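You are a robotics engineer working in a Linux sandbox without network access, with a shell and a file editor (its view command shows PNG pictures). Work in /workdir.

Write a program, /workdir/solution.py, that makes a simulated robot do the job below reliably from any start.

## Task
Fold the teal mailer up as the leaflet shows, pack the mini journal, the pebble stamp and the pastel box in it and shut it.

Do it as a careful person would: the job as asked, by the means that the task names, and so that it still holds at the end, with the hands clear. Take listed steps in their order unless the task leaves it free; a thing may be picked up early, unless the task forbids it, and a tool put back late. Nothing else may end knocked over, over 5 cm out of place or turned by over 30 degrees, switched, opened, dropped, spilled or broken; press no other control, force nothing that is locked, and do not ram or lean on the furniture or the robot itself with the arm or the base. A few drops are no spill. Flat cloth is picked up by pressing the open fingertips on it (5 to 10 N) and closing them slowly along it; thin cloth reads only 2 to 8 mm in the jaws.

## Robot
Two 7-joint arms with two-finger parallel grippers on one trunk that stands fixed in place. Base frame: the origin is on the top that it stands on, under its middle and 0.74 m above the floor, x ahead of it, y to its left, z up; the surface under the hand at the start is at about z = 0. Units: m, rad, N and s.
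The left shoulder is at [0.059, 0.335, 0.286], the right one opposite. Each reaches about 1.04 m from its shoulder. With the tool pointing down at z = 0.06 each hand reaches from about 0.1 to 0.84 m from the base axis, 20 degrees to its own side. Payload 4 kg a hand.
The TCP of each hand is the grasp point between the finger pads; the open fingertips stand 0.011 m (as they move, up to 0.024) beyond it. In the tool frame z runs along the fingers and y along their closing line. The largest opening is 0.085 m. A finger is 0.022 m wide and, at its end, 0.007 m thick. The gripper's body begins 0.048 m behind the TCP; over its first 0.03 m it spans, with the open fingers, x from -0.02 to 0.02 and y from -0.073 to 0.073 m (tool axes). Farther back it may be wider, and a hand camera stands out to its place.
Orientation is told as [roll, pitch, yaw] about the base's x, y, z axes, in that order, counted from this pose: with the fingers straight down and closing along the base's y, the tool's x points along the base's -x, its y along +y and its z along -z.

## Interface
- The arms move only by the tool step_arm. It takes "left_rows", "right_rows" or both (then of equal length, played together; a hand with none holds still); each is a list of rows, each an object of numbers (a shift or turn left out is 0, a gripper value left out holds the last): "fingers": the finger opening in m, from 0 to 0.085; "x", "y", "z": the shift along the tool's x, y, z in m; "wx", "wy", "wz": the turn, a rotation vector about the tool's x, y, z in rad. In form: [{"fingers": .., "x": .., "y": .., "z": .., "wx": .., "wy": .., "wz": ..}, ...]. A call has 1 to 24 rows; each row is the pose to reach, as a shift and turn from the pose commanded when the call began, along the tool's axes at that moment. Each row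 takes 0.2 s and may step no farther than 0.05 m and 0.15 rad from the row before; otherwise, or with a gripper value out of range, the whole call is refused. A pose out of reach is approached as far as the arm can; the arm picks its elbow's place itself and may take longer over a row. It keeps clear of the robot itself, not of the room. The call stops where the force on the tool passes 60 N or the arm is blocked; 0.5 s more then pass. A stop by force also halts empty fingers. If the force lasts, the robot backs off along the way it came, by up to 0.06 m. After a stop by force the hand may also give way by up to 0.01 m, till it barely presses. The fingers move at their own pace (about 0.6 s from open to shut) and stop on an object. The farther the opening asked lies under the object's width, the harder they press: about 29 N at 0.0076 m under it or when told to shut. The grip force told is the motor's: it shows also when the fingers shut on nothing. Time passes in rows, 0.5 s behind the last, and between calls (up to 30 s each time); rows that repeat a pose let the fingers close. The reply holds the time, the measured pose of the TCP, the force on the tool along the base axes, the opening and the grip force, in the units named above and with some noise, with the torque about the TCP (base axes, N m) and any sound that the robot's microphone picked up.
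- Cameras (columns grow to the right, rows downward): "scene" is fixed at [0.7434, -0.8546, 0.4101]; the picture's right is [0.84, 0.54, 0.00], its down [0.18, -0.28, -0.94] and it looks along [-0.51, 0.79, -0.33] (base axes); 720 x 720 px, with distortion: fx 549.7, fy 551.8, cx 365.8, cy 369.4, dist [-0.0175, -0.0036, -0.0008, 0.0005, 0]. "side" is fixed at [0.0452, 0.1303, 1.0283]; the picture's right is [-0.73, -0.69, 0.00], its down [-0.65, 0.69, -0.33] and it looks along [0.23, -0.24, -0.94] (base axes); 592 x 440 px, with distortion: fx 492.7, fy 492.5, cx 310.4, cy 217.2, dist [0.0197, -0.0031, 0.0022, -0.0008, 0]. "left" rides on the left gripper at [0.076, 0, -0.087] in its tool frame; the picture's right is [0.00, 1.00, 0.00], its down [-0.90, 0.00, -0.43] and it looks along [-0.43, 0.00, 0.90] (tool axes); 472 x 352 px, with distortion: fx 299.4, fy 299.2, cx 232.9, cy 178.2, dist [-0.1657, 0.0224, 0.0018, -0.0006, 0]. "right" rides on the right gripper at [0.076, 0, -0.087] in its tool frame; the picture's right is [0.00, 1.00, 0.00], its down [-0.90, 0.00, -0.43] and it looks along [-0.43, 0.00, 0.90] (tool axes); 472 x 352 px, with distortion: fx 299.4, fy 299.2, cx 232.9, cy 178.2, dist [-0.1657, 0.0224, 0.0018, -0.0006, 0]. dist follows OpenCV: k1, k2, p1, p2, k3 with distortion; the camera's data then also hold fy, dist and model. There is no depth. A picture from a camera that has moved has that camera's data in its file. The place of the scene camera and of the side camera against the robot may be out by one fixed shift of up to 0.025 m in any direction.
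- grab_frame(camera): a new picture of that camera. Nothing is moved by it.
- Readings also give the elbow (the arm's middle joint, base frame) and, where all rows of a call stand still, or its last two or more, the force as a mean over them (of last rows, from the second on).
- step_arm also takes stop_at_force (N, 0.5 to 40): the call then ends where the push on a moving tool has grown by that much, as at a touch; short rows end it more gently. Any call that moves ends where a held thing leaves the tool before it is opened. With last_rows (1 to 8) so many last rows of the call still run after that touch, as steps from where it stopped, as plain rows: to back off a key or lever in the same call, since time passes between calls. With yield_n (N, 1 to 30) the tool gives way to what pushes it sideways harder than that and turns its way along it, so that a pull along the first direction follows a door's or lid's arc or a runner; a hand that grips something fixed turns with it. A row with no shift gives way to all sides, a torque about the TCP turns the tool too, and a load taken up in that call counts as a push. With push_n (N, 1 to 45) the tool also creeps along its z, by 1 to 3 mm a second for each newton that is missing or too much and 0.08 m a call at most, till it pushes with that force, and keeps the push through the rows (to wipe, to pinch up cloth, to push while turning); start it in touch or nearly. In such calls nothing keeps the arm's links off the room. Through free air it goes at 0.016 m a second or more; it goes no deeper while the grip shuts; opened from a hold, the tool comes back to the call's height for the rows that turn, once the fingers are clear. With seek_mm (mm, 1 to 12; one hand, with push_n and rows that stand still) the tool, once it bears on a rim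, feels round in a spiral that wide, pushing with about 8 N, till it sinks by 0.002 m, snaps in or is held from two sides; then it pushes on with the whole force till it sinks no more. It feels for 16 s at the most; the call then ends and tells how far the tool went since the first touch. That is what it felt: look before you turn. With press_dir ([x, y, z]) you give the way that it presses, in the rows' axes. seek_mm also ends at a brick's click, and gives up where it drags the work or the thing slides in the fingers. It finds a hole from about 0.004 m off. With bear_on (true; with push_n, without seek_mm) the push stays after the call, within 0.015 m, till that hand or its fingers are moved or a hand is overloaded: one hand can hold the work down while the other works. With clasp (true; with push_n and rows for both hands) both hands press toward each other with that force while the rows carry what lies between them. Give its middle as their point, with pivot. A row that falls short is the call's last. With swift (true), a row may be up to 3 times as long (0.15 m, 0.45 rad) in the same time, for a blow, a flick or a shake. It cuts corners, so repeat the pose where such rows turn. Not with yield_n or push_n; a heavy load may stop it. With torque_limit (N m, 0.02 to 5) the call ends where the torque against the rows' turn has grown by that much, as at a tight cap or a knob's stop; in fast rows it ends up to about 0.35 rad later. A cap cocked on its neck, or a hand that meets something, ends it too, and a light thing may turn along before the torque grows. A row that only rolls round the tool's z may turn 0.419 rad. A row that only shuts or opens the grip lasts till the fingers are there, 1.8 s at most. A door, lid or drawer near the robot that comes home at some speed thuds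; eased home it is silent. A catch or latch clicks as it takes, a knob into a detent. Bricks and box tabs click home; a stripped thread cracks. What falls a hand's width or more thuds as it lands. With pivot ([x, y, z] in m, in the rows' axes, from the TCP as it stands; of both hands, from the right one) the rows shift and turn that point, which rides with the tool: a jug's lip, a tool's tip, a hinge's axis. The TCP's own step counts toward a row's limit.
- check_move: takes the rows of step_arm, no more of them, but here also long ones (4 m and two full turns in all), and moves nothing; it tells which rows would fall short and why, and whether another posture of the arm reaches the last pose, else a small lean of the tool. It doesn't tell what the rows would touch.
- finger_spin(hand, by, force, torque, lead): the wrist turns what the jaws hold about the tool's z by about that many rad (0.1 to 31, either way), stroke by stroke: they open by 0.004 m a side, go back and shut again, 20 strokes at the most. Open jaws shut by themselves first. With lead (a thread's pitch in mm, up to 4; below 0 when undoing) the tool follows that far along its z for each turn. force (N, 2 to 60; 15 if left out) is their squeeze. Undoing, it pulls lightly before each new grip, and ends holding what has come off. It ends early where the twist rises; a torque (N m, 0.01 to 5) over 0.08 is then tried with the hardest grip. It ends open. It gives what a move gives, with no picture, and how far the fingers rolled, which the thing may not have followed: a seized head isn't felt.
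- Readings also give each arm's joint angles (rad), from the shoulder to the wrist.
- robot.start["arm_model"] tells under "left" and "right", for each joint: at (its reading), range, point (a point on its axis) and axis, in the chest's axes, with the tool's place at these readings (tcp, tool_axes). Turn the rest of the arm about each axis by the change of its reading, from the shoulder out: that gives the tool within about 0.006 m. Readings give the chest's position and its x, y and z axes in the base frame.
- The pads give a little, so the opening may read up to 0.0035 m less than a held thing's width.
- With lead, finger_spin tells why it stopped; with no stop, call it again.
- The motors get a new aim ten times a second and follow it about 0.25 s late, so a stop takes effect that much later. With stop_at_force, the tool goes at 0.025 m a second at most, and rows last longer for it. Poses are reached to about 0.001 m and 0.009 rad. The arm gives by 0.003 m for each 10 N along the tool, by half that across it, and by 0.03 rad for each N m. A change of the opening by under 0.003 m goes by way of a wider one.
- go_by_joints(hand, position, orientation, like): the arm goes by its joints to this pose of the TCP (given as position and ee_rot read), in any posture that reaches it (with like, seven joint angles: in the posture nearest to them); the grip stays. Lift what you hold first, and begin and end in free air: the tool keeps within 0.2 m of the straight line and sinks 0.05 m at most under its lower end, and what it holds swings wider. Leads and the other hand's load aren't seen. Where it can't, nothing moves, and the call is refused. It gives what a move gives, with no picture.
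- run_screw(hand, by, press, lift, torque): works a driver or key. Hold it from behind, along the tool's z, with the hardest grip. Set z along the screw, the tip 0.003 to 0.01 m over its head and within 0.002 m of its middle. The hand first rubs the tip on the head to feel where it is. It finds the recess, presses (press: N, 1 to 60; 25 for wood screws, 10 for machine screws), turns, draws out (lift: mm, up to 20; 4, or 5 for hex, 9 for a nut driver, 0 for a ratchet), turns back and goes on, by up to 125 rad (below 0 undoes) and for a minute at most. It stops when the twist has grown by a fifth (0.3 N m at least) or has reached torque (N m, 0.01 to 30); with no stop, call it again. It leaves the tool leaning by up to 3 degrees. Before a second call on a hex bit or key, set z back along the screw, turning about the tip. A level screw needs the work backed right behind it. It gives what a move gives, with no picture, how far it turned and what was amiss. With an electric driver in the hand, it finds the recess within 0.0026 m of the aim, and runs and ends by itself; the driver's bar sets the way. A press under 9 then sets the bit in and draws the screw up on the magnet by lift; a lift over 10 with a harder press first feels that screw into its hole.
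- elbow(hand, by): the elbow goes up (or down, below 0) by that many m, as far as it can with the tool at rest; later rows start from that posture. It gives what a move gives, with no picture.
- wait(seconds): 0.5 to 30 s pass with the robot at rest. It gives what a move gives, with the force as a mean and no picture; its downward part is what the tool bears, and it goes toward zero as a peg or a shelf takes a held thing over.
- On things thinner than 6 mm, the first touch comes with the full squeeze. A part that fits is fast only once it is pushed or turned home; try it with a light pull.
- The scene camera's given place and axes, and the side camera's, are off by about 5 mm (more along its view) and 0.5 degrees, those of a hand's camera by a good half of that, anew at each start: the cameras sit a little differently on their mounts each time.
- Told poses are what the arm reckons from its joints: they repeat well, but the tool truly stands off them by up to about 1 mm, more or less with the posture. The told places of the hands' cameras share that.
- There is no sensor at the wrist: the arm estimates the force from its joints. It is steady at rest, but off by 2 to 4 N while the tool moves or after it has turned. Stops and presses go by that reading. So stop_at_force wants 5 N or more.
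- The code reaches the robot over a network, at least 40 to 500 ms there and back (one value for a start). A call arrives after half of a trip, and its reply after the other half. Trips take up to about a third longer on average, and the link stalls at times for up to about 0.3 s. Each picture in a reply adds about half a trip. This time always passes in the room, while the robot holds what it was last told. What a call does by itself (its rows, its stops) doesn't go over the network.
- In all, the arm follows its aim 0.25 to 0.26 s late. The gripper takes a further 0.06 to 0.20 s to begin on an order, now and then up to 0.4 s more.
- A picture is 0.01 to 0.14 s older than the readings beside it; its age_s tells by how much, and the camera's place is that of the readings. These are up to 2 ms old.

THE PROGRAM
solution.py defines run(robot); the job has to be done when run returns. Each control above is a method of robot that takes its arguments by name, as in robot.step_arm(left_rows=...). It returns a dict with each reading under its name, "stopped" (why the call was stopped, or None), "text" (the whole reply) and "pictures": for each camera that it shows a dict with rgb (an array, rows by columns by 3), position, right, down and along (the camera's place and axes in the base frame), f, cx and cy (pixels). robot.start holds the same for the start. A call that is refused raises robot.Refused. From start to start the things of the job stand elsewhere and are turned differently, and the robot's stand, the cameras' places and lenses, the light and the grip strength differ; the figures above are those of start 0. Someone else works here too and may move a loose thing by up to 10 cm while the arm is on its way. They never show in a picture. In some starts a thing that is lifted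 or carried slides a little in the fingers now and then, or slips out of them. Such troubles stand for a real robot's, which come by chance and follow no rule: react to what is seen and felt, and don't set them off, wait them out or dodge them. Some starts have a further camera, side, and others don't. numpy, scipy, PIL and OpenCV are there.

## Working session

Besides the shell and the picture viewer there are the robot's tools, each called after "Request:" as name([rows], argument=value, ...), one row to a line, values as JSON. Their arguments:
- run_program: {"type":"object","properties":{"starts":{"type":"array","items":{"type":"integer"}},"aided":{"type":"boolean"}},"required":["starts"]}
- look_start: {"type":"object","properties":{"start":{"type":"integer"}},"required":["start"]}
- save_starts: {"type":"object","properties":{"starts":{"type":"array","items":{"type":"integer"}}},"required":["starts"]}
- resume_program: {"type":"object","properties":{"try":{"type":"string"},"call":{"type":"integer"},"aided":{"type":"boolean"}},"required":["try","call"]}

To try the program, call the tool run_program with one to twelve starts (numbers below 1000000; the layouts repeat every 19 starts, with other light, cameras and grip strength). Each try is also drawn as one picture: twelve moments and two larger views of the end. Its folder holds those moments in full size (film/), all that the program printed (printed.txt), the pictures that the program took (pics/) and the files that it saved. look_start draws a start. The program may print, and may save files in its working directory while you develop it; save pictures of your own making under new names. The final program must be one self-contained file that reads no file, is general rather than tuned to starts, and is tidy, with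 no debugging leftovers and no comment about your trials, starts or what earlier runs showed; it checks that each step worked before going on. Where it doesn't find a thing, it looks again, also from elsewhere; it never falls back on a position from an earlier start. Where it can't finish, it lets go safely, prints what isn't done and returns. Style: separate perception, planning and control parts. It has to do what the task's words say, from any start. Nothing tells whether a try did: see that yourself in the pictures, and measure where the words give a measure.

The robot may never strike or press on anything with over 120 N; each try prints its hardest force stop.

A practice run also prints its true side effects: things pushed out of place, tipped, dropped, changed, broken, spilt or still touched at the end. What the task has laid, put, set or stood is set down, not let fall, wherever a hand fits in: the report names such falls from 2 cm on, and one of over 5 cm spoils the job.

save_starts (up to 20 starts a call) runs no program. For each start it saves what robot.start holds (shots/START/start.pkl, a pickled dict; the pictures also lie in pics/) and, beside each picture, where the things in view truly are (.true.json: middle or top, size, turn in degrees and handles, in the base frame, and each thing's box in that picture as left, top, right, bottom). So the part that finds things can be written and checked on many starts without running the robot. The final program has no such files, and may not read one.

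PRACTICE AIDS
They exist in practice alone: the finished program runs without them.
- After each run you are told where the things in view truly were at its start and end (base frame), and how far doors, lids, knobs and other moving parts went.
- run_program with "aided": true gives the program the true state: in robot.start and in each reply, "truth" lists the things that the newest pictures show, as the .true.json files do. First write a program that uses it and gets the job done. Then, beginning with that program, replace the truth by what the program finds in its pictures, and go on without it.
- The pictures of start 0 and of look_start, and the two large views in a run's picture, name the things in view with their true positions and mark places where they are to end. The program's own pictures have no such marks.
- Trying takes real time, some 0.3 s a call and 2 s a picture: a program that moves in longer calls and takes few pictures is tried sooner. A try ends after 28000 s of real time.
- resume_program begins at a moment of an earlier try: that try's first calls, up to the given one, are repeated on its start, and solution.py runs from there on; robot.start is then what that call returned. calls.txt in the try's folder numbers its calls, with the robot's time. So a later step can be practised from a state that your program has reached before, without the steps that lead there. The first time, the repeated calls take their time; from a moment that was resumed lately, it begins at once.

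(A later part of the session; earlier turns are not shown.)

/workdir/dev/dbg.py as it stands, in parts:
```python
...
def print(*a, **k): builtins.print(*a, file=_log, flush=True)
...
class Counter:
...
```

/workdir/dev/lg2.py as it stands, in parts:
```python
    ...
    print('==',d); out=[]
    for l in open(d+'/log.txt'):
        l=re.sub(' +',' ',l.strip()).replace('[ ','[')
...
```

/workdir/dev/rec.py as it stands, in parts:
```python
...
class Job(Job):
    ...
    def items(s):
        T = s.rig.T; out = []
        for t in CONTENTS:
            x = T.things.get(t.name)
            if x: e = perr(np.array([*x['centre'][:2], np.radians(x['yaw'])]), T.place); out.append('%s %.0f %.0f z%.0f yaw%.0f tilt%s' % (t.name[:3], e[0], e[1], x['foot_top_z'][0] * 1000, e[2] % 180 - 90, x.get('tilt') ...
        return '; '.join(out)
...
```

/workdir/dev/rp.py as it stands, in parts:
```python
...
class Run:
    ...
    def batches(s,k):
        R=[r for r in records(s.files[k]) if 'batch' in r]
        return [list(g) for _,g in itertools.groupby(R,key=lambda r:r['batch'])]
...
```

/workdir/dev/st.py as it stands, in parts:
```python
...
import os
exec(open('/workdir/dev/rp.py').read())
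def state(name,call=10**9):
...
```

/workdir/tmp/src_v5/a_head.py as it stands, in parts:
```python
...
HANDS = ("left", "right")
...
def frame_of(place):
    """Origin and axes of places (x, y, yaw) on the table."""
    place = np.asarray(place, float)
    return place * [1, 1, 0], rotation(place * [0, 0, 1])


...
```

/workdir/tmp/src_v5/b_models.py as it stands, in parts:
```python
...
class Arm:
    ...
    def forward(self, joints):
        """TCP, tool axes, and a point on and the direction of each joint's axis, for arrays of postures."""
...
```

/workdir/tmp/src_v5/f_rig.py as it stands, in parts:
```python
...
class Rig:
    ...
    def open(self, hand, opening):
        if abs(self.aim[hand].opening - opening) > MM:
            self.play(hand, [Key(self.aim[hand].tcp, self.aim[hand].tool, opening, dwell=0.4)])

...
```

```bash
cd /workdir && export OMP_NUM_THREADS=1 OPENBLAS_NUM_THREADS=1; cat > tmp/prise.py <<'E'
exec(open('/workdir/dev/rp.py').read())
rows=[]
for d in sorted(sum([glob.glob('/workdir/runs/%s_*'%a) for a in sys.argv[1:]],[])):
    R=Run(d); secs=open(d+'/log.txt').read().split('## ')[1:]
    for k,h in enumerate(secs):
        if h.startswith('prise') and '.lift' in h:
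            for b in R.batches(k+1):
                r=b[0]; o,A=frame_of(r['place']); P={}
                for hd in HANDS:
                    tcp,tool=R.arms[hd].forward(r['q'][hd])[:2]; P[hd]=(A.T@(tcp+.024*tool[:,2]-o)*1000,A.T@tool)
                if min(p[0][2] for p in P.values())<15:
                    hd=max(HANDS,key=lambda x:P[x][0][2]); p,T=P[hd]; g=[re.search(r'\.%s give \[(.*?)\]'%m,h)[1].split() for m in('in','lift')]
                    err=re.findall(r'fit.*?\[(.*?)\]',h[:h.index('.in')])[-1].split()
                    rows.append((h.split()[2] if 'inner' not in h[:30] else 'inner','VERDICT True' in h[h.index('.lift'):],d.split('start')[1],hd[0],'y%d'%p[1],'sway%d'%round(np.degrees(np.arccos(-T[2,2]))),'flip%d'%round(T[0,0]),'in',*g[0],'lift',*g[1],'err',*err,re.search(r'H\d+/\d+',h)[0])); break
import collections; print(sorted(collections.Counter((r[0],r[5]>'sway1',r[1]) for r in rows).items()))
for r in sorted(rows):
    if r[0]=='front' or not r[1]: print(*r)
E
python3 tmp/prise.py 028 033 034 036
```

```text
[(('front', False, True), 5), (('front', True, False), 7), (('front', True, True), 41), (('inner', False, True), 19), (('inner', True, True), 42), (('tuck', False, True), 24), (('tuck', True, True), 24)]
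front False 1158 r y-61 sway15 flip1 in 6 -2 2 lift 0 0 0 err 0.5 -0.3 -0.1 H35/16
front False 1158 r y-61 sway15 flip1 in 7 -1 2 lift 0 0 0 err 0.7 -0.4 -0.1 H35/18
front False 1158 r y-63 sway15 flip1 in 7 -1 2 lift 1 0 1 err 0.5 -0.4 -0.2 H36/18
front False 1171 r y-65 sway15 flip1 in 11 1 3 lift 0 1 2 err 0.2 -1.6 -0.2 H41/15
front False 593 r y25 sway15 flip1 in 9 -1 2 lift 0 0 0 err -0.4 -1.2 -0.2 H36/24
front False 886 r y-64 sway15 flip1 in 10 0 2 lift 11 -1 2 err 0.7 -1. -0. H36/12
front False 886 r y-64 sway15 flip1 in 10 0 3 lift 0 0 1 err 0.7 -1. -0. H35/12
front True 1008 r y23 sway15 flip1 in 8 0 2 lift 6 -1 3 err -0.5 1.4 -0.1 H35/15
front True 1028 l y-62 sway15 flip-1 in 10 1 2 lift 9 1 3 err -0.2 -0.9 0.3 H35/14
front True 1097 l y59 sway15 flip1 in 8 1 3 lift 5 1 4 err -0.6 -0.6 -0.1 H35/24
front True 1117 r y-61 sway15 flip1 in 10 0 2 lift 8 0 4 err 1. 0.1 0.3 H36/12
front True 1138 r y-61 sway15 flip1 in 11 -1 2 lift 8 -2 4 err -0.8 -0.5 0. H36/25
front True 1158 r y-62 sway15 flip1 in 7 -2 2 lift 6 -2 3 err 0.3 -0.5 0. H36/17
front True 1171 r y-64 sway15 flip1 in 11 0 2 lift 9 0 3 err -0.3 -1.6 -0. H35/14
front True 1191 r y69 sway0 flip1 in 10 0 2 lift 8 0 5 err -0.4 -1.2 -0.1 H36/17
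front True 1203 r y64 sway15 flip1 in 11 1 2 lift 8 1 5 err -0.7 1.2 0. H35/17
front True 1219 l y58 sway15 flip1 in 9 1 3 lift 6 2 5 err -0.7 -0.5 0.1 H33/27
front True 290 r y63 sway15 flip1 in 10 0 3 lift 8 0 5 err -1. -0.7 -0.1 H37/19
front True 310 r y62 sway15 flip1 in 13 1 2 lift 9 1 6 err -1.5 -1.3 0.2 H35/20
front True 319 r y-64 sway15 flip1 in 13 0 2 lift 10 -1 5 err 0.2 -2. -0. H34/11
front True 342 r y66 sway0 flip1 in 13 0 3 lift 10 -1 6 err -0.9 1.3 0.2 H36/17
front True 363 l y-64 sway15 flip1 in 12 1 2 lift 11 0 2 err 0.3 -1.4 0.1 H36/11
front True 383 l y60 sway15 flip1 in 10 2 3 lift 8 3 5 err 0.4 -0. 0.1 H35/27
front True 403 r y65 sway15 flip1 in 12 1 2 lift 8 1 6 err -1.1 1.7 -0. H36/20
front True 426 l y61 sway15 flip1 in 13 0 3 lift 12 0 5 err -1.8 -0.5 -0.2 H37/13
front True 446 l y-64 sway15 flip1 in 10 -1 2 lift 8 -1 5 err -1. 0.9 0.1 H36/17
front True 466 l y-61 sway15 flip1 in 12 1 2 lift 11 1 3 err -0.9 1.4 0.4 H35/12
front True 486 r y-63 sway15 flip1 in 12 0 2 lift 11 0 4 err 0.4 -0.8 -0. H36/10
front True 506 r y-63 sway15 flip1 in 12 0 2 lift 11 0 4 err 0.5 0.2 -0.2 H36/13
front True 533 r y21 sway15 flip1 in 9 0 2 lift 7 -1 3 err 0.4 -0.7 -0.1 H35/17
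front True 553 l y-60 sway15 flip1 in 11 0 3 lift 11 0 2 err -0.9 1. 0.4 H36/12
front True 573 l y62 sway15 flip1 in 10 2 3 lift 8 3 5 err -0.1 0.8 0.5 H32/28
front True 593 r y26 sway15 flip1 in 8 -1 2 lift 6 -1 4 err -0.6 -0.9 -0.1 H37/24
front True 614 r y65 sway15 flip1 in 13 1 3 lift 8 2 8 err -1.3 0.4 0.4 H38/20
front True 634 r y61 sway15 flip1 in 9 3 2 lift 7 2 5 err -0. 0.2 -0.1 H31/27
front True 655 l y-63 sway15 flip1 in 13 -1 3 lift 9 -1 7 err -1.9 -0.7 0.2 H40/22
front True 675 l y-63 sway15 flip1 in 12 0 2 lift 10 -1 2 err -0.2 -1. -0.1 H34/11
front True 696 r y-62 sway15 flip1 in 14 0 3 lift 12 0 6 err -2.5 0.8 0. H36/12
front True 716 r y70 sway0 flip1 in 12 0 3 lift 10 0 6 err 0.2 0.5 -0.1 H36/16
front True 738 r y59 sway15 flip1 in 7 2 2 lift 6 2 4 err 0.7 -1.1 -0.2 H34/26
front True 759 r y-63 sway15 flip1 in 8 -3 2 lift 8 -3 3 err 0.4 -0.6 -0.2 H35/18
front True 761 r y22 sway15 flip1 in 9 1 2 lift 6 0 3 err -1.6 0.2 0.1 H35/15
front True 782 l y60 sway15 flip1 in 10 2 2 lift 7 2 4 err -1.6 0.1 0.3 H35/27
front True 805 r y62 sway15 flip1 in 10 0 2 lift 7 2 5 err -0.6 0.9 0.1 H26/28
front True 826 l y-64 sway15 flip1 in 9 -1 3 lift 7 -1 4 err -0.7 0.3 0.1 H35/17
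front True 849 r y70 sway0 flip1 in 11 0 3 lift 9 0 7 err -1.1 0.1 0.1 H37/17
front True 871 r y63 sway15 flip1 in 7 1 2 lift 5 1 4 err -0.2 -0. 0. H35/25
front True 886 r y-63 sway15 flip1 in 7 1 2 lift 3 -1 -2 err 0.6 -1.3 -0.1 H40/14
front True 899 r y64 sway15 flip1 in 10 0 2 lift 7 0 5 err 0.6 0.4 -0.1 H36/19
front True 912 r y65 sway0 flip1 in 12 0 3 lift 10 0 6 err -1.2 0.8 0.1 H36/17
front True 936 r y64 sway15 flip1 in 10 0 3 lift 8 0 5 err -0.6 0.2 -0. H36/17
front True 958 l y60 sway15 flip1 in 12 1 2 lift 10 1 5 err -1.1 -0.6 -0.3 H36/14
front True 980 r y-63 sway15 flip1 in 10 -1 2 lift 10 -1 3 err 0.3 -0.9 -0. H37/9
```

```bash
cd /workdir && wc -l src/*.py && ls dev tmp | head -100 && cat dev/rec.py
```

```text
   113 src/a_head.py
   216 src/b_models.py
    96 src/c_1views.py
   152 src/c_2mailer.py
   100 src/c_3things.py
    97 src/c_4room.py
   463 src/d_strokes.py
   378 src/e_planner.py
   149 src/f_rig.py
   120 src/g_hands.py
   162 src/h_eyes.py
   246 src/i_job.py
  2292 total
dev:
arm.py
calllog.py
dbg.py
e1.py
e2.py
e3.py
e4.py
e5.py
e6.py
e7.py
e8.py
e9.py
ed.py
ev.py
fake.py
lg
lg2.py
lib0.py
mass.py
mk
mkres.py
mont.py
off.py
rec.py
res.py
rooms.pkl
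rooms.py
rowlog.py
rp.py
st.py
synth.py
ut.py
x0.py
x1.py
x_iron.py

tmp:
a.png
a.txt
b.txt
c1.py
c2.py
d1.py
e.py
f1.py
f2.py
f3.py
f4.py
f5.py
fail
fullroom_028_start506.pkl
fullroom_033_start533.pkl
fullroom_033_start553.pkl
fullroom_033_start573.pkl
fullroom_033_start593.pkl
fullroom_033_start614.pkl
fullroom_033_start634.pkl
fullroom_033_start655.pkl
fullroom_033_start675.pkl
fullroom_033_start696.pkl
fullroom_033_start716.pkl
fullroom_033_start738.pkl
fullroom_033_start759.pkl
fullroom_034_start761.pkl
fullroom_034_start782.pkl
fullroom_034_start805.pkl
fullroom_034_start826.pkl
fullroom_034_start849.pkl
fullroom_034_start871.pkl
fullroom_034_start886.pkl
fullroom_034_start899.pkl
fullroom_034_start912.pkl
fullroom_034_start936.pkl
fullroom_034_start958.pkl
fullroom_034_start980.pkl
fullroom_036_start1008.pkl
fullroom_036_start1049.pkl
g.png
g.py
g2.py
leaf.png
m.png
m2.png
m_1_3230.png
m_1_9616.png
m_7_9381.png
mass.txt
o1
o1.txt
o2
o2.txt
p1.py
p2.py
prise.py
q.py
roll.py
room0.pkl
room1.pkl

# ---- dev only: record, compare with the truth
class Rec:
    f = None; k = 0; tag = 'survey'; batch = 0
    @classmethod
    def new(c, tag):
        if c.f: c.f.close()
        c.tag = tag; c.f = open('rec%02d.pkl' % c.k, 'wb'); c.k += 1
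def perr(a, b): d = a - b; return np.r_[(frame_of(b)[1].T @ (d * [1, 1, 0]))[:2] * 1000, np.degrees(wrap(d[2]))].round(1)
class Rig(Rig):
    def __init__(s, robot):
        super().__init__(Counter(robot)); s.T = Truth(s); s.aided = bool(robot.start.get('truth')); Rec.new('survey'); pickle.dump({k: s.robot.start[k] for k in ('arm_model', 'chest position')}, Rec.f)
    said = ''
    def note(s, reply):
        for l in reply['text'].split('\n'):
            if 'heard' in l: print('   ', l[:60])
            else: s.said += l + '\n'
        return super().note(reply)
    def picture(s, camera):
        r = s.robot.grab_frame(camera=camera); s.T.take(r); p = r['pictures'][camera]; w = s.job.world
        pickle.dump(dict(tag=Rec.tag, batch=Rec.batch, call=s.robot.n, camera=camera, pic={k: v for k, v in p.items() if k != 'rgb'}, jpg=cv2.imencode('.jpg', np.ascontiguousarray(p['rgb']), [cv2.IMWRITE_JPEG_QUALITY, 88, cv2.IMWRITE_JPEG_SAMPLING_FACTOR, cv2.IMWRITE_JPEG_SAMPLING_FACTOR_444])[1],
            q={h: s.joints(h) for h in HANDS}, w={h: s.opening(h) for h in HANDS}, place=s.T.place, folds=dict(s.T.folds), fresh=set(s.T.fresh), loaded=s.loaded, expected=dict(w.expected), belief=w.mailer and (w.mailer.place, w.mailer.folds), mount=s.job.eyes.mounts[camera].copy(), things={k: v for k, v in s.T.things.items() if not k.startswith('teal')}), Rec.f); Rec.f.flush()
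        return p
    def play(s, hand, keys):
        part = []; out = False
        for i, k in enumerate(keys):
            part.append(replace(k, mark=None))
            if k.mark in MARKS or k.push or i == len(keys) - 1:
                s.said = ''
                try: out = super().play(hand, part)
                finally:
                    ex = extra(s.said.replace('time:', '\ntime:')); part = []; s.said = ''
                    if k.mark in MARKS or ex or k.push or k.feel:
                        R = frame_of(s.job.world.mailer.place)[1] if s.job.world.mailer else np.eye(3); g = (R.T @ s.give(hand) * 1000).round().astype(int)
                        if k.push: print('   %s%.0f/%d' % ('P' if k.dwell else 'H', norm(s.force(hand)), g[2]), *(['-%.0f' % (norm(k.tcp - s.aim[hand].tcp) * 1000)] if k.dwell else []), *ex)
                        else: print('   .%s' % (k.mark or ''), 'give', g, 'w%.0f' % (s.opening(hand) * 1000), *(['z%.0f' % (s.pose(hand)[0][2] * 1000)] if k.feel else []), *ex)
                if out: break
        return out
MARKS = ('in', 'lift', 'shut')
class Hands(Hands):
    def release(s):
        if s.rig.aided: JOB.eyes.look(s.rig.loaded); print('    ', JOB.items())
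        super().release()
class Eyes(Eyes):
    def look(s, *c): Rec.batch += 1; s.rig.T.fresh = set() if not c else s.rig.T.fresh; return super().look(*c)
    def look_at(s, *a): v = super().look_at(*a); Rec.tag != 'survey' and print('   L' if v else '   NOVIEW'); return v
    def compare(s, tag):
        T = s.rig.T; m = s.world.mailer
        if not s.rig.aided:
            moved = norm((m.place - T.oldp) * [1, 1, .1]) > .005; T.oldp = m.place if moved else T.oldp
            return print('  ', tag, 'd%.1f' % (m.doubt * 1000), '|', 'BOX %.0f %.0f %.1f' % (*m.place[:2] * 1000, np.degrees(m.place[2])) if moved else '')
        print('  ', tag, perr(m.place, T.place), 'd%.1f' % (m.doubt * 1000), *['%s:%.0f/%.0f' % (short(k), m.folds[k], v) for k, v in T.folds.items() if k in T.fresh and abs(m.folds.get(k, 0) - v) > 10], '|', T.news())
    def refit(s, views, folds, changed=()):
        ok = super().refit(views, folds, changed); c = s.world.mailer.coverage(views); s.compare('fit%s %.2f' % ('' if ok else ' BAD', c[1] / (c[0] + 1e-9))); return ok
    def calibrate(s, views):
        ok = super().calibrate(views); print('calibrate', ok, len(views), s.rig.aided and perr(s.world.mailer.place, s.rig.T.place), {k[:2]: (v * 1000).round(1) for k, v in s.mounts.items()}); return ok
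    def shows_fold(s, step):
        ok = super().shows_fold(step); c, a = next(iter(step.leaves.items())); T = s.rig.T
        print('   VERDICT', ok, '%.0f' % s.world.mailer.folds[c], 'true', T.folds.get(c))
        if c in T.fresh and ok != (T.folds.get(c, 0) >= a - step.shortfall): print('   MISMATCH')
        return ok
_find_thing = find_thing
def find_thing(thing, views, *a):
    p = _find_thing(thing, views, *a); x = JOB.rig.T.things.get(thing.name if thing is not BOARD else 'narrow walnut board'); e = p
    if x and p is not None: e = perr(p, np.array([*x['centre'][:2], np.radians(x['yaw'])])); e[2] = (e[2] + 90) % 180 - 90
    print('   find', thing.name, [v.camera for v in views], '%.2f' % find_thing.score, e); return p
class Job(Job):
    def __init__(s, robot):
        global JOB
        JOB = s; robot = Counter(robot); robot.start['pictures'] = robot.start['pictures'] if 'scene' in robot.start['pictures'] else {'scene': 0}; super().__init__(robot); s.rig.job = s
    def head(s, tag): Rec.new(tag); print('## %s  call %d t%.0f real %.0f' % (tag, s.rig.robot.n, s.rig.reading['time'], time.time() - T0))
    def items(s):
        T = s.rig.T; out = []
        for t in CONTENTS:
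            x = T.things.get(t.name)
            if x: e = perr(np.array([*x['centre'][:2], np.radians(x['yaw'])]), T.place); out.append('%s %.0f %.0f z%.0f yaw%.0f tilt%s' % (t.name[:3], e[0], e[1], x['foot_top_z'][0] * 1000, e[2] % 180 - 90, x.get('tilt')))
        return '; '.join(out)
    def fold(s, steps):
        s.head(steps[0].name); super().fold(steps)
    def rate(s, step):
        m = super().rate(step); print('   margin %.0f' % (m[0] * 1000), m[2] and m[2].hand)
        if step.in_line and m[1]: print('   lever%.0f' % (abs(m[1].keys[-1].tcp[1] - m[2].keys[0].tcp[1]) * 1000))
        return m
    def slide_for(s, steps):
        p = s.world.mailer.place; print('   SLIDE from', p); super().slide_for(steps); print('   SLID to', s.world.mailer.place, 't%.0f' % s.rig.reading['time'])
    def pack(s, thing, side):
        s.head('pack ' + thing.name)
        try: super().pack(thing, side)
        finally: print('    ', s.items())
    def clear_wings(s, thing):
        s.head('clear ' + thing.name); s.check_inside(thing); print('   over%.1f' % overhang(thing, s.packed[thing]))
        if FORCE and thing is CONTENTS[FORCE % 2]: globals()['PACKING_HALF_LENGTH'] -= 6; s.stroke([drawing_step(thing, s.packed[thing])]); globals()['PACKING_HALF_LENGTH'] += 6
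        try: super().clear_wings(thing)
        finally: print('    ', s.items())
FORCE = int(np.random.default_rng().choice([1, 1, 2]))
_run = run
def run(robot):
    try: _run(robot); JOB.head('end'); JOB.eyes.look('scene'); JOB.rig.aided and print(JOB.rig.T.news(), JOB.items())
    except Exception: print(traceback.format_exc()[-900:])
```

```bash
cd /workdir && cat src/i_job.py
```

```text
# ======================================================================
# Control: the job
# ======================================================================

ATTEMPTS = 5
MOVED = 0.02


class Job:
    def __init__(self, robot):
        self.rig, self.world = Rig(robot), World()
        self.planner = Planner(self.rig.arms, None)
        self.hands = Hands(self.rig, self.planner, self.world)
        self.eyes = Eyes(self.rig, self.planner, self.hands, self.world)
        self.last_seen, self.packed, self.begun = {}, {}, None

    def persist(self, action, *arguments):
        for attempt in range(ATTEMPTS):
            try:
                return action(*arguments)
            except Setback as setback:
                print(f"Attempt {attempt + 1} failed: {setback}")
                self.hands.back_off()
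        raise GiveUp("too many failed attempts")

    def rate(self, step):
        """The margin and the moves of a step where the mailer lies."""
        return self.planner.rate(step, self.world.expected, self.world.mailer.place[None], exact=True)[0]

    def placed(self, keys):
        return [k.placed(self.world.mailer.place) for k in keys]

    def moved_from(self, place):
        return norm((self.world.mailer.place - place) * [1, 1, 0.15]) > MOVED

    def check_unmoved(self, planned):
        if self.moved_from(planned):
            raise Setback("the mailer isn't where it was")

    def approach(self, *moves):
        """Bring hands to the beginnings of their moves and measure the mailer once more from there."""
        planned, goals = self.world.mailer.place, {move.hand: move.joints for move in moves}
        self.hands.bring(goals)
        if not self.eyes.refit(self.eyes.look(), {}):
            self.eyes.track()
            self.check_unmoved(planned)
            self.hands.bring(goals)
        self.check_unmoved(planned)

    def slide_along(self, track):
        """Slide the mailer along places as far as one grip goes. Gives those that are left."""
        move, count, balls = self.planner.slide(self.world.expected, np.vstack([self.world.mailer.place, track]))
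        self.hands.park(other(move.hand), balls)
        self.approach(move)
        self.rig.play(move.hand, self.placed(move.keys))
        for places in np.split(track[:count], range(6, count, 6)):
            self.rig.play(move.hand, [replace(move.keys[-1], dwell=0).placed(at) for at in places])
            self.world.mailer.place = places[-1]
            if norm(self.rig.give(move.hand)) > 0.01:
                count = len(track)
                break
        self.rig.play(move.hand, self.placed(drop_handle(move.keys)))
        self.eyes.track()
        return track[count:]

    def slide_for(self, steps):
        """Slide the mailer to where the coming steps can be made."""
        folds, place = self.world.expected, self.world.mailer.place
        things = [at for thing, at in self.last_seen.items() if thing not in self.packed]
        if self.world.room.board is not None and len(self.packed) < len(CONTENTS):
            things += list(to_world(self.world.room.board, np.outer([-0.1, 0, 0.1], Y)))
        track = self.planner.track_for(steps, folds, place, np.reshape(things, (-1, 3)))
        while len(track):
            track = self.slide_along(track)

    def stroke(self, steps):
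        """Make the stroke of the first of the steps."""
        step = steps[0]
        margin, holder, worker = self.rate(step)
        for wanted in (WORKABLE, WORKABLE / 2, 0):
            if margin < wanted and handles(self.world.expected):
                self.slide_for(steps)
                margin, holder, worker = self.rate(step)
        if margin < -0.004:
            raise Setback(f"no room to {step.name}")
        if holder:
            self.approach(holder, worker)
            held_at = self.world.mailer.place
            self.hands.hold(holder)
            self.eyes.refit(self.eyes.look(), {})
            self.check_unmoved(held_at)
        else:
            self.hands.park(other(worker.hand), self.planner.rehearse(replace(worker, keys=self.placed(worker.keys)))[1])
            self.approach(worker)
        self.begun = step
        self.hands.work(worker.hand, self.placed(worker.keys))
        self.hands.let_go()
        self.begun = None

    def fold(self, steps):
        """Make the first of the steps and check it. A stroke that broke off may have done its work."""
        step = steps[0]
        if not (self.begun is step and self.eyes.shows_fold(step)):
            self.stroke(steps)
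            if not self.eyes.shows_fold(step):
                raise Setback(f"couldn't {step.name}")
        self.world.expected |= step.leaves

    def fold_up(self):
        steps = folding_steps()
        if self.rate(steps[0])[0] < min(WORKABLE, self.rate(steps[1])[0]):
            steps[:2] = steps[1::-1]
        for number, step in enumerate(steps):
            self.rig.heard = ""
            for _ in range(3):
                self.persist(self.fold, steps[number:])
                if step.sound in self.rig.heard:
                    break

    def plan_packing(self, thing, y, grips):
        """The first of the grips from which the thing can be carried into the mailer, with the keys for that."""
        mailer = self.world.mailer
        goal = np.append(to_world(mailer.place, np.array([[ENTRY_X, y, 0]]) * MM)[0, :2], mailer.place[2])
        for hand, tilt, place, joints in grips:
            elbow_room = norm((mailer.points() - place)[:, :2]).min()
            if elbow_room > 0.75 * HAND_ROOM and self.rate(packing_step(thing, y, hand, tilt))[0] > 0:
                carry = self.planner.carry(hand, thing, tilt, place, goal, mailer.points())
                keys = (carry or []) + self.placed(put_in(thing, tilt, (PACKING_X, y)))
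                margin, balls = self.planner.rehearse(Move(hand, keys, joints))
                if carry and margin > 0:
                    return (hand, tilt, place, joints), carry, balls
        return None

    def take(self, thing, place, y):
        """Grip a thing. Gives the hand's tilt and the keys that carry the thing over the mailer."""
        grips = self.planner.grips(thing, place)
        plan = self.plan_packing(thing, y, grips)
        if grips and not plan:
            self.slide_for([packing_step(thing, y, *grips[0][:2]), shutting_step()])
            plan = self.plan_packing(thing, y, grips)
        if not plan:
            raise Setback(f"no way to bring the {thing.name} into the mailer")
        (hand, tilt, planned, joints), _, balls = plan
        self.hands.park(other(hand), balls)
        self.hands.bring({hand: joints})
        self.rig.open(hand, WIDE_OPEN * MM)

        self.eyes.refit(self.eyes.look(), {})
        place = find_thing(thing, self.eyes.look(hand), planned, 0.03, self.eyes.level_at)
        if place is None:
            raise Setback(f"the {thing.name} isn't where it was")
        place[2] = planned[2] + wrap(2 * (place[2] - planned[2]) + np.pi) / 2
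        plan = self.plan_packing(thing, y, [(hand, tilt, place, joints)])
        if not plan:
            raise Setback(f"no way to bring the {thing.name} into the mailer")
        self.hands.work(hand, [k.placed(place) for k in pick_up(thing, tilt, self.eyes.level_at(place) / MM)])
        self.rig.loaded = hand
        return tilt, plan[1]

    def lower(self, thing, tilt, y):
        """Lower a thing that is held over the mailer. Tells whether it got down inside."""
        hand, planned = self.rig.loaded, self.world.mailer.place
        for _ in range(2):
            self.eyes.refit(self.eyes.look(), {})
            if self.moved_from(planned):
                break
            keys = self.placed(put_in(thing, tilt, (PACKING_X - self.eyes.slip_in_hand(thing, tilt), y)))
            self.rig.play(hand, keys)
            if self.rig.pose(hand)[0][2] < gripping(thing, tilt, WALL / 2).tcp[2]:
                return True
            self.rig.play(hand, keys[1::-1])
        return False

    def fetch(self, thing, place, y):
        """Bring a thing into the mailer, minding that it stays in the hand; if it doesn't go in, take it back."""
        tilt, carry = self.take(thing, place, y)
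        hand = self.rig.loaded
        try:
            for part in (carry[:1], carry[1:], []):
                if abs(self.rig.opening(hand) / MM - thing.width) > 6:
                    raise Setback(f"the {thing.name} isn't in the hand")
                self.rig.play(hand, part)
            if not self.lower(thing, tilt, y):
                self.rig.play(hand, carry[::-1])
                raise Setback(f"the {thing.name} doesn't go into the mailer")
        finally:
            self.last_seen[thing] = self.rig.pose(hand)[0]
        self.hands.release()

    def check_inside(self, thing):
        self.eyes.track()
        place = self.world.mailer.relative(self.eyes.find(thing, [self.world.mailer.place] * 2, 0.12))
        if not lies_inside(place):
            raise Setback(f"the {thing.name} isn't in the mailer")
        self.packed[thing] = place

    def pack(self, thing, side):
        """Put a thing into the mailer, push it to its side if it has one, and check both."""
        room, middle = self.world.room, self.world.mailer.middle()
        centres = [at for at in (self.last_seen.get(thing), room.board) if at is not None]
        centres += [middle + 0.3 * room.axes @ heading(bearing) for bearing in (90, 180, 270)]
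        if thing not in self.packed:
            place = self.last_seen[thing] = self.eyes.find(thing, centres, 0.27)
            if not lies_inside(self.world.mailer.relative(place)):
                self.fetch(thing, place, set_down_y(self.packed, side))
        self.check_inside(thing)
        for held in (False, True, True):
            if side and not lies_aside(thing, self.packed[thing], side):
                try:
                    self.stroke([pushing_step(thing, self.packed[thing], side, held)])
                except Setback as setback:
                    print(f"The push failed: {setback}")
                    self.hands.back_off()
                self.check_inside(thing)

    def clear_wings(self, thing):
        """See to it that a packed thing isn't in the way of the lid's wings."""
        self.check_inside(thing)
        for allowed in (5.5, 7):
            if overhang(thing, self.packed[thing]) > allowed:
                self.stroke([drawing_step(thing, self.packed[thing])])
                self.check_inside(thing)

    def pack_all(self):
        for thing, side in zip(CONTENTS, (1, -1, 0)):
            self.persist(self.pack, thing, side)
        for thing in CONTENTS[:2]:
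            self.persist(self.clear_wings, thing)

    def shut(self):
        self.persist(self.fold, [shutting_step()])


def run(robot):
    job = Job(robot)
    parts = [("find the mailer", job.eyes.survey), ("fold it up", job.fold_up), ("pack it", job.pack_all),
             ("shut it", job.shut)]
    try:
        while parts:
            parts[0][1]()
            del parts[0]
        print("The mailer is folded, packed and shut.")
    except (GiveUp, Setback, robot.Refused) as trouble:
        print(f"Stopped ({trouble}). Not done: {', '.join(name for name, _ in parts)}.")
    if job.world.room:
        job.hands.withdraw()
```

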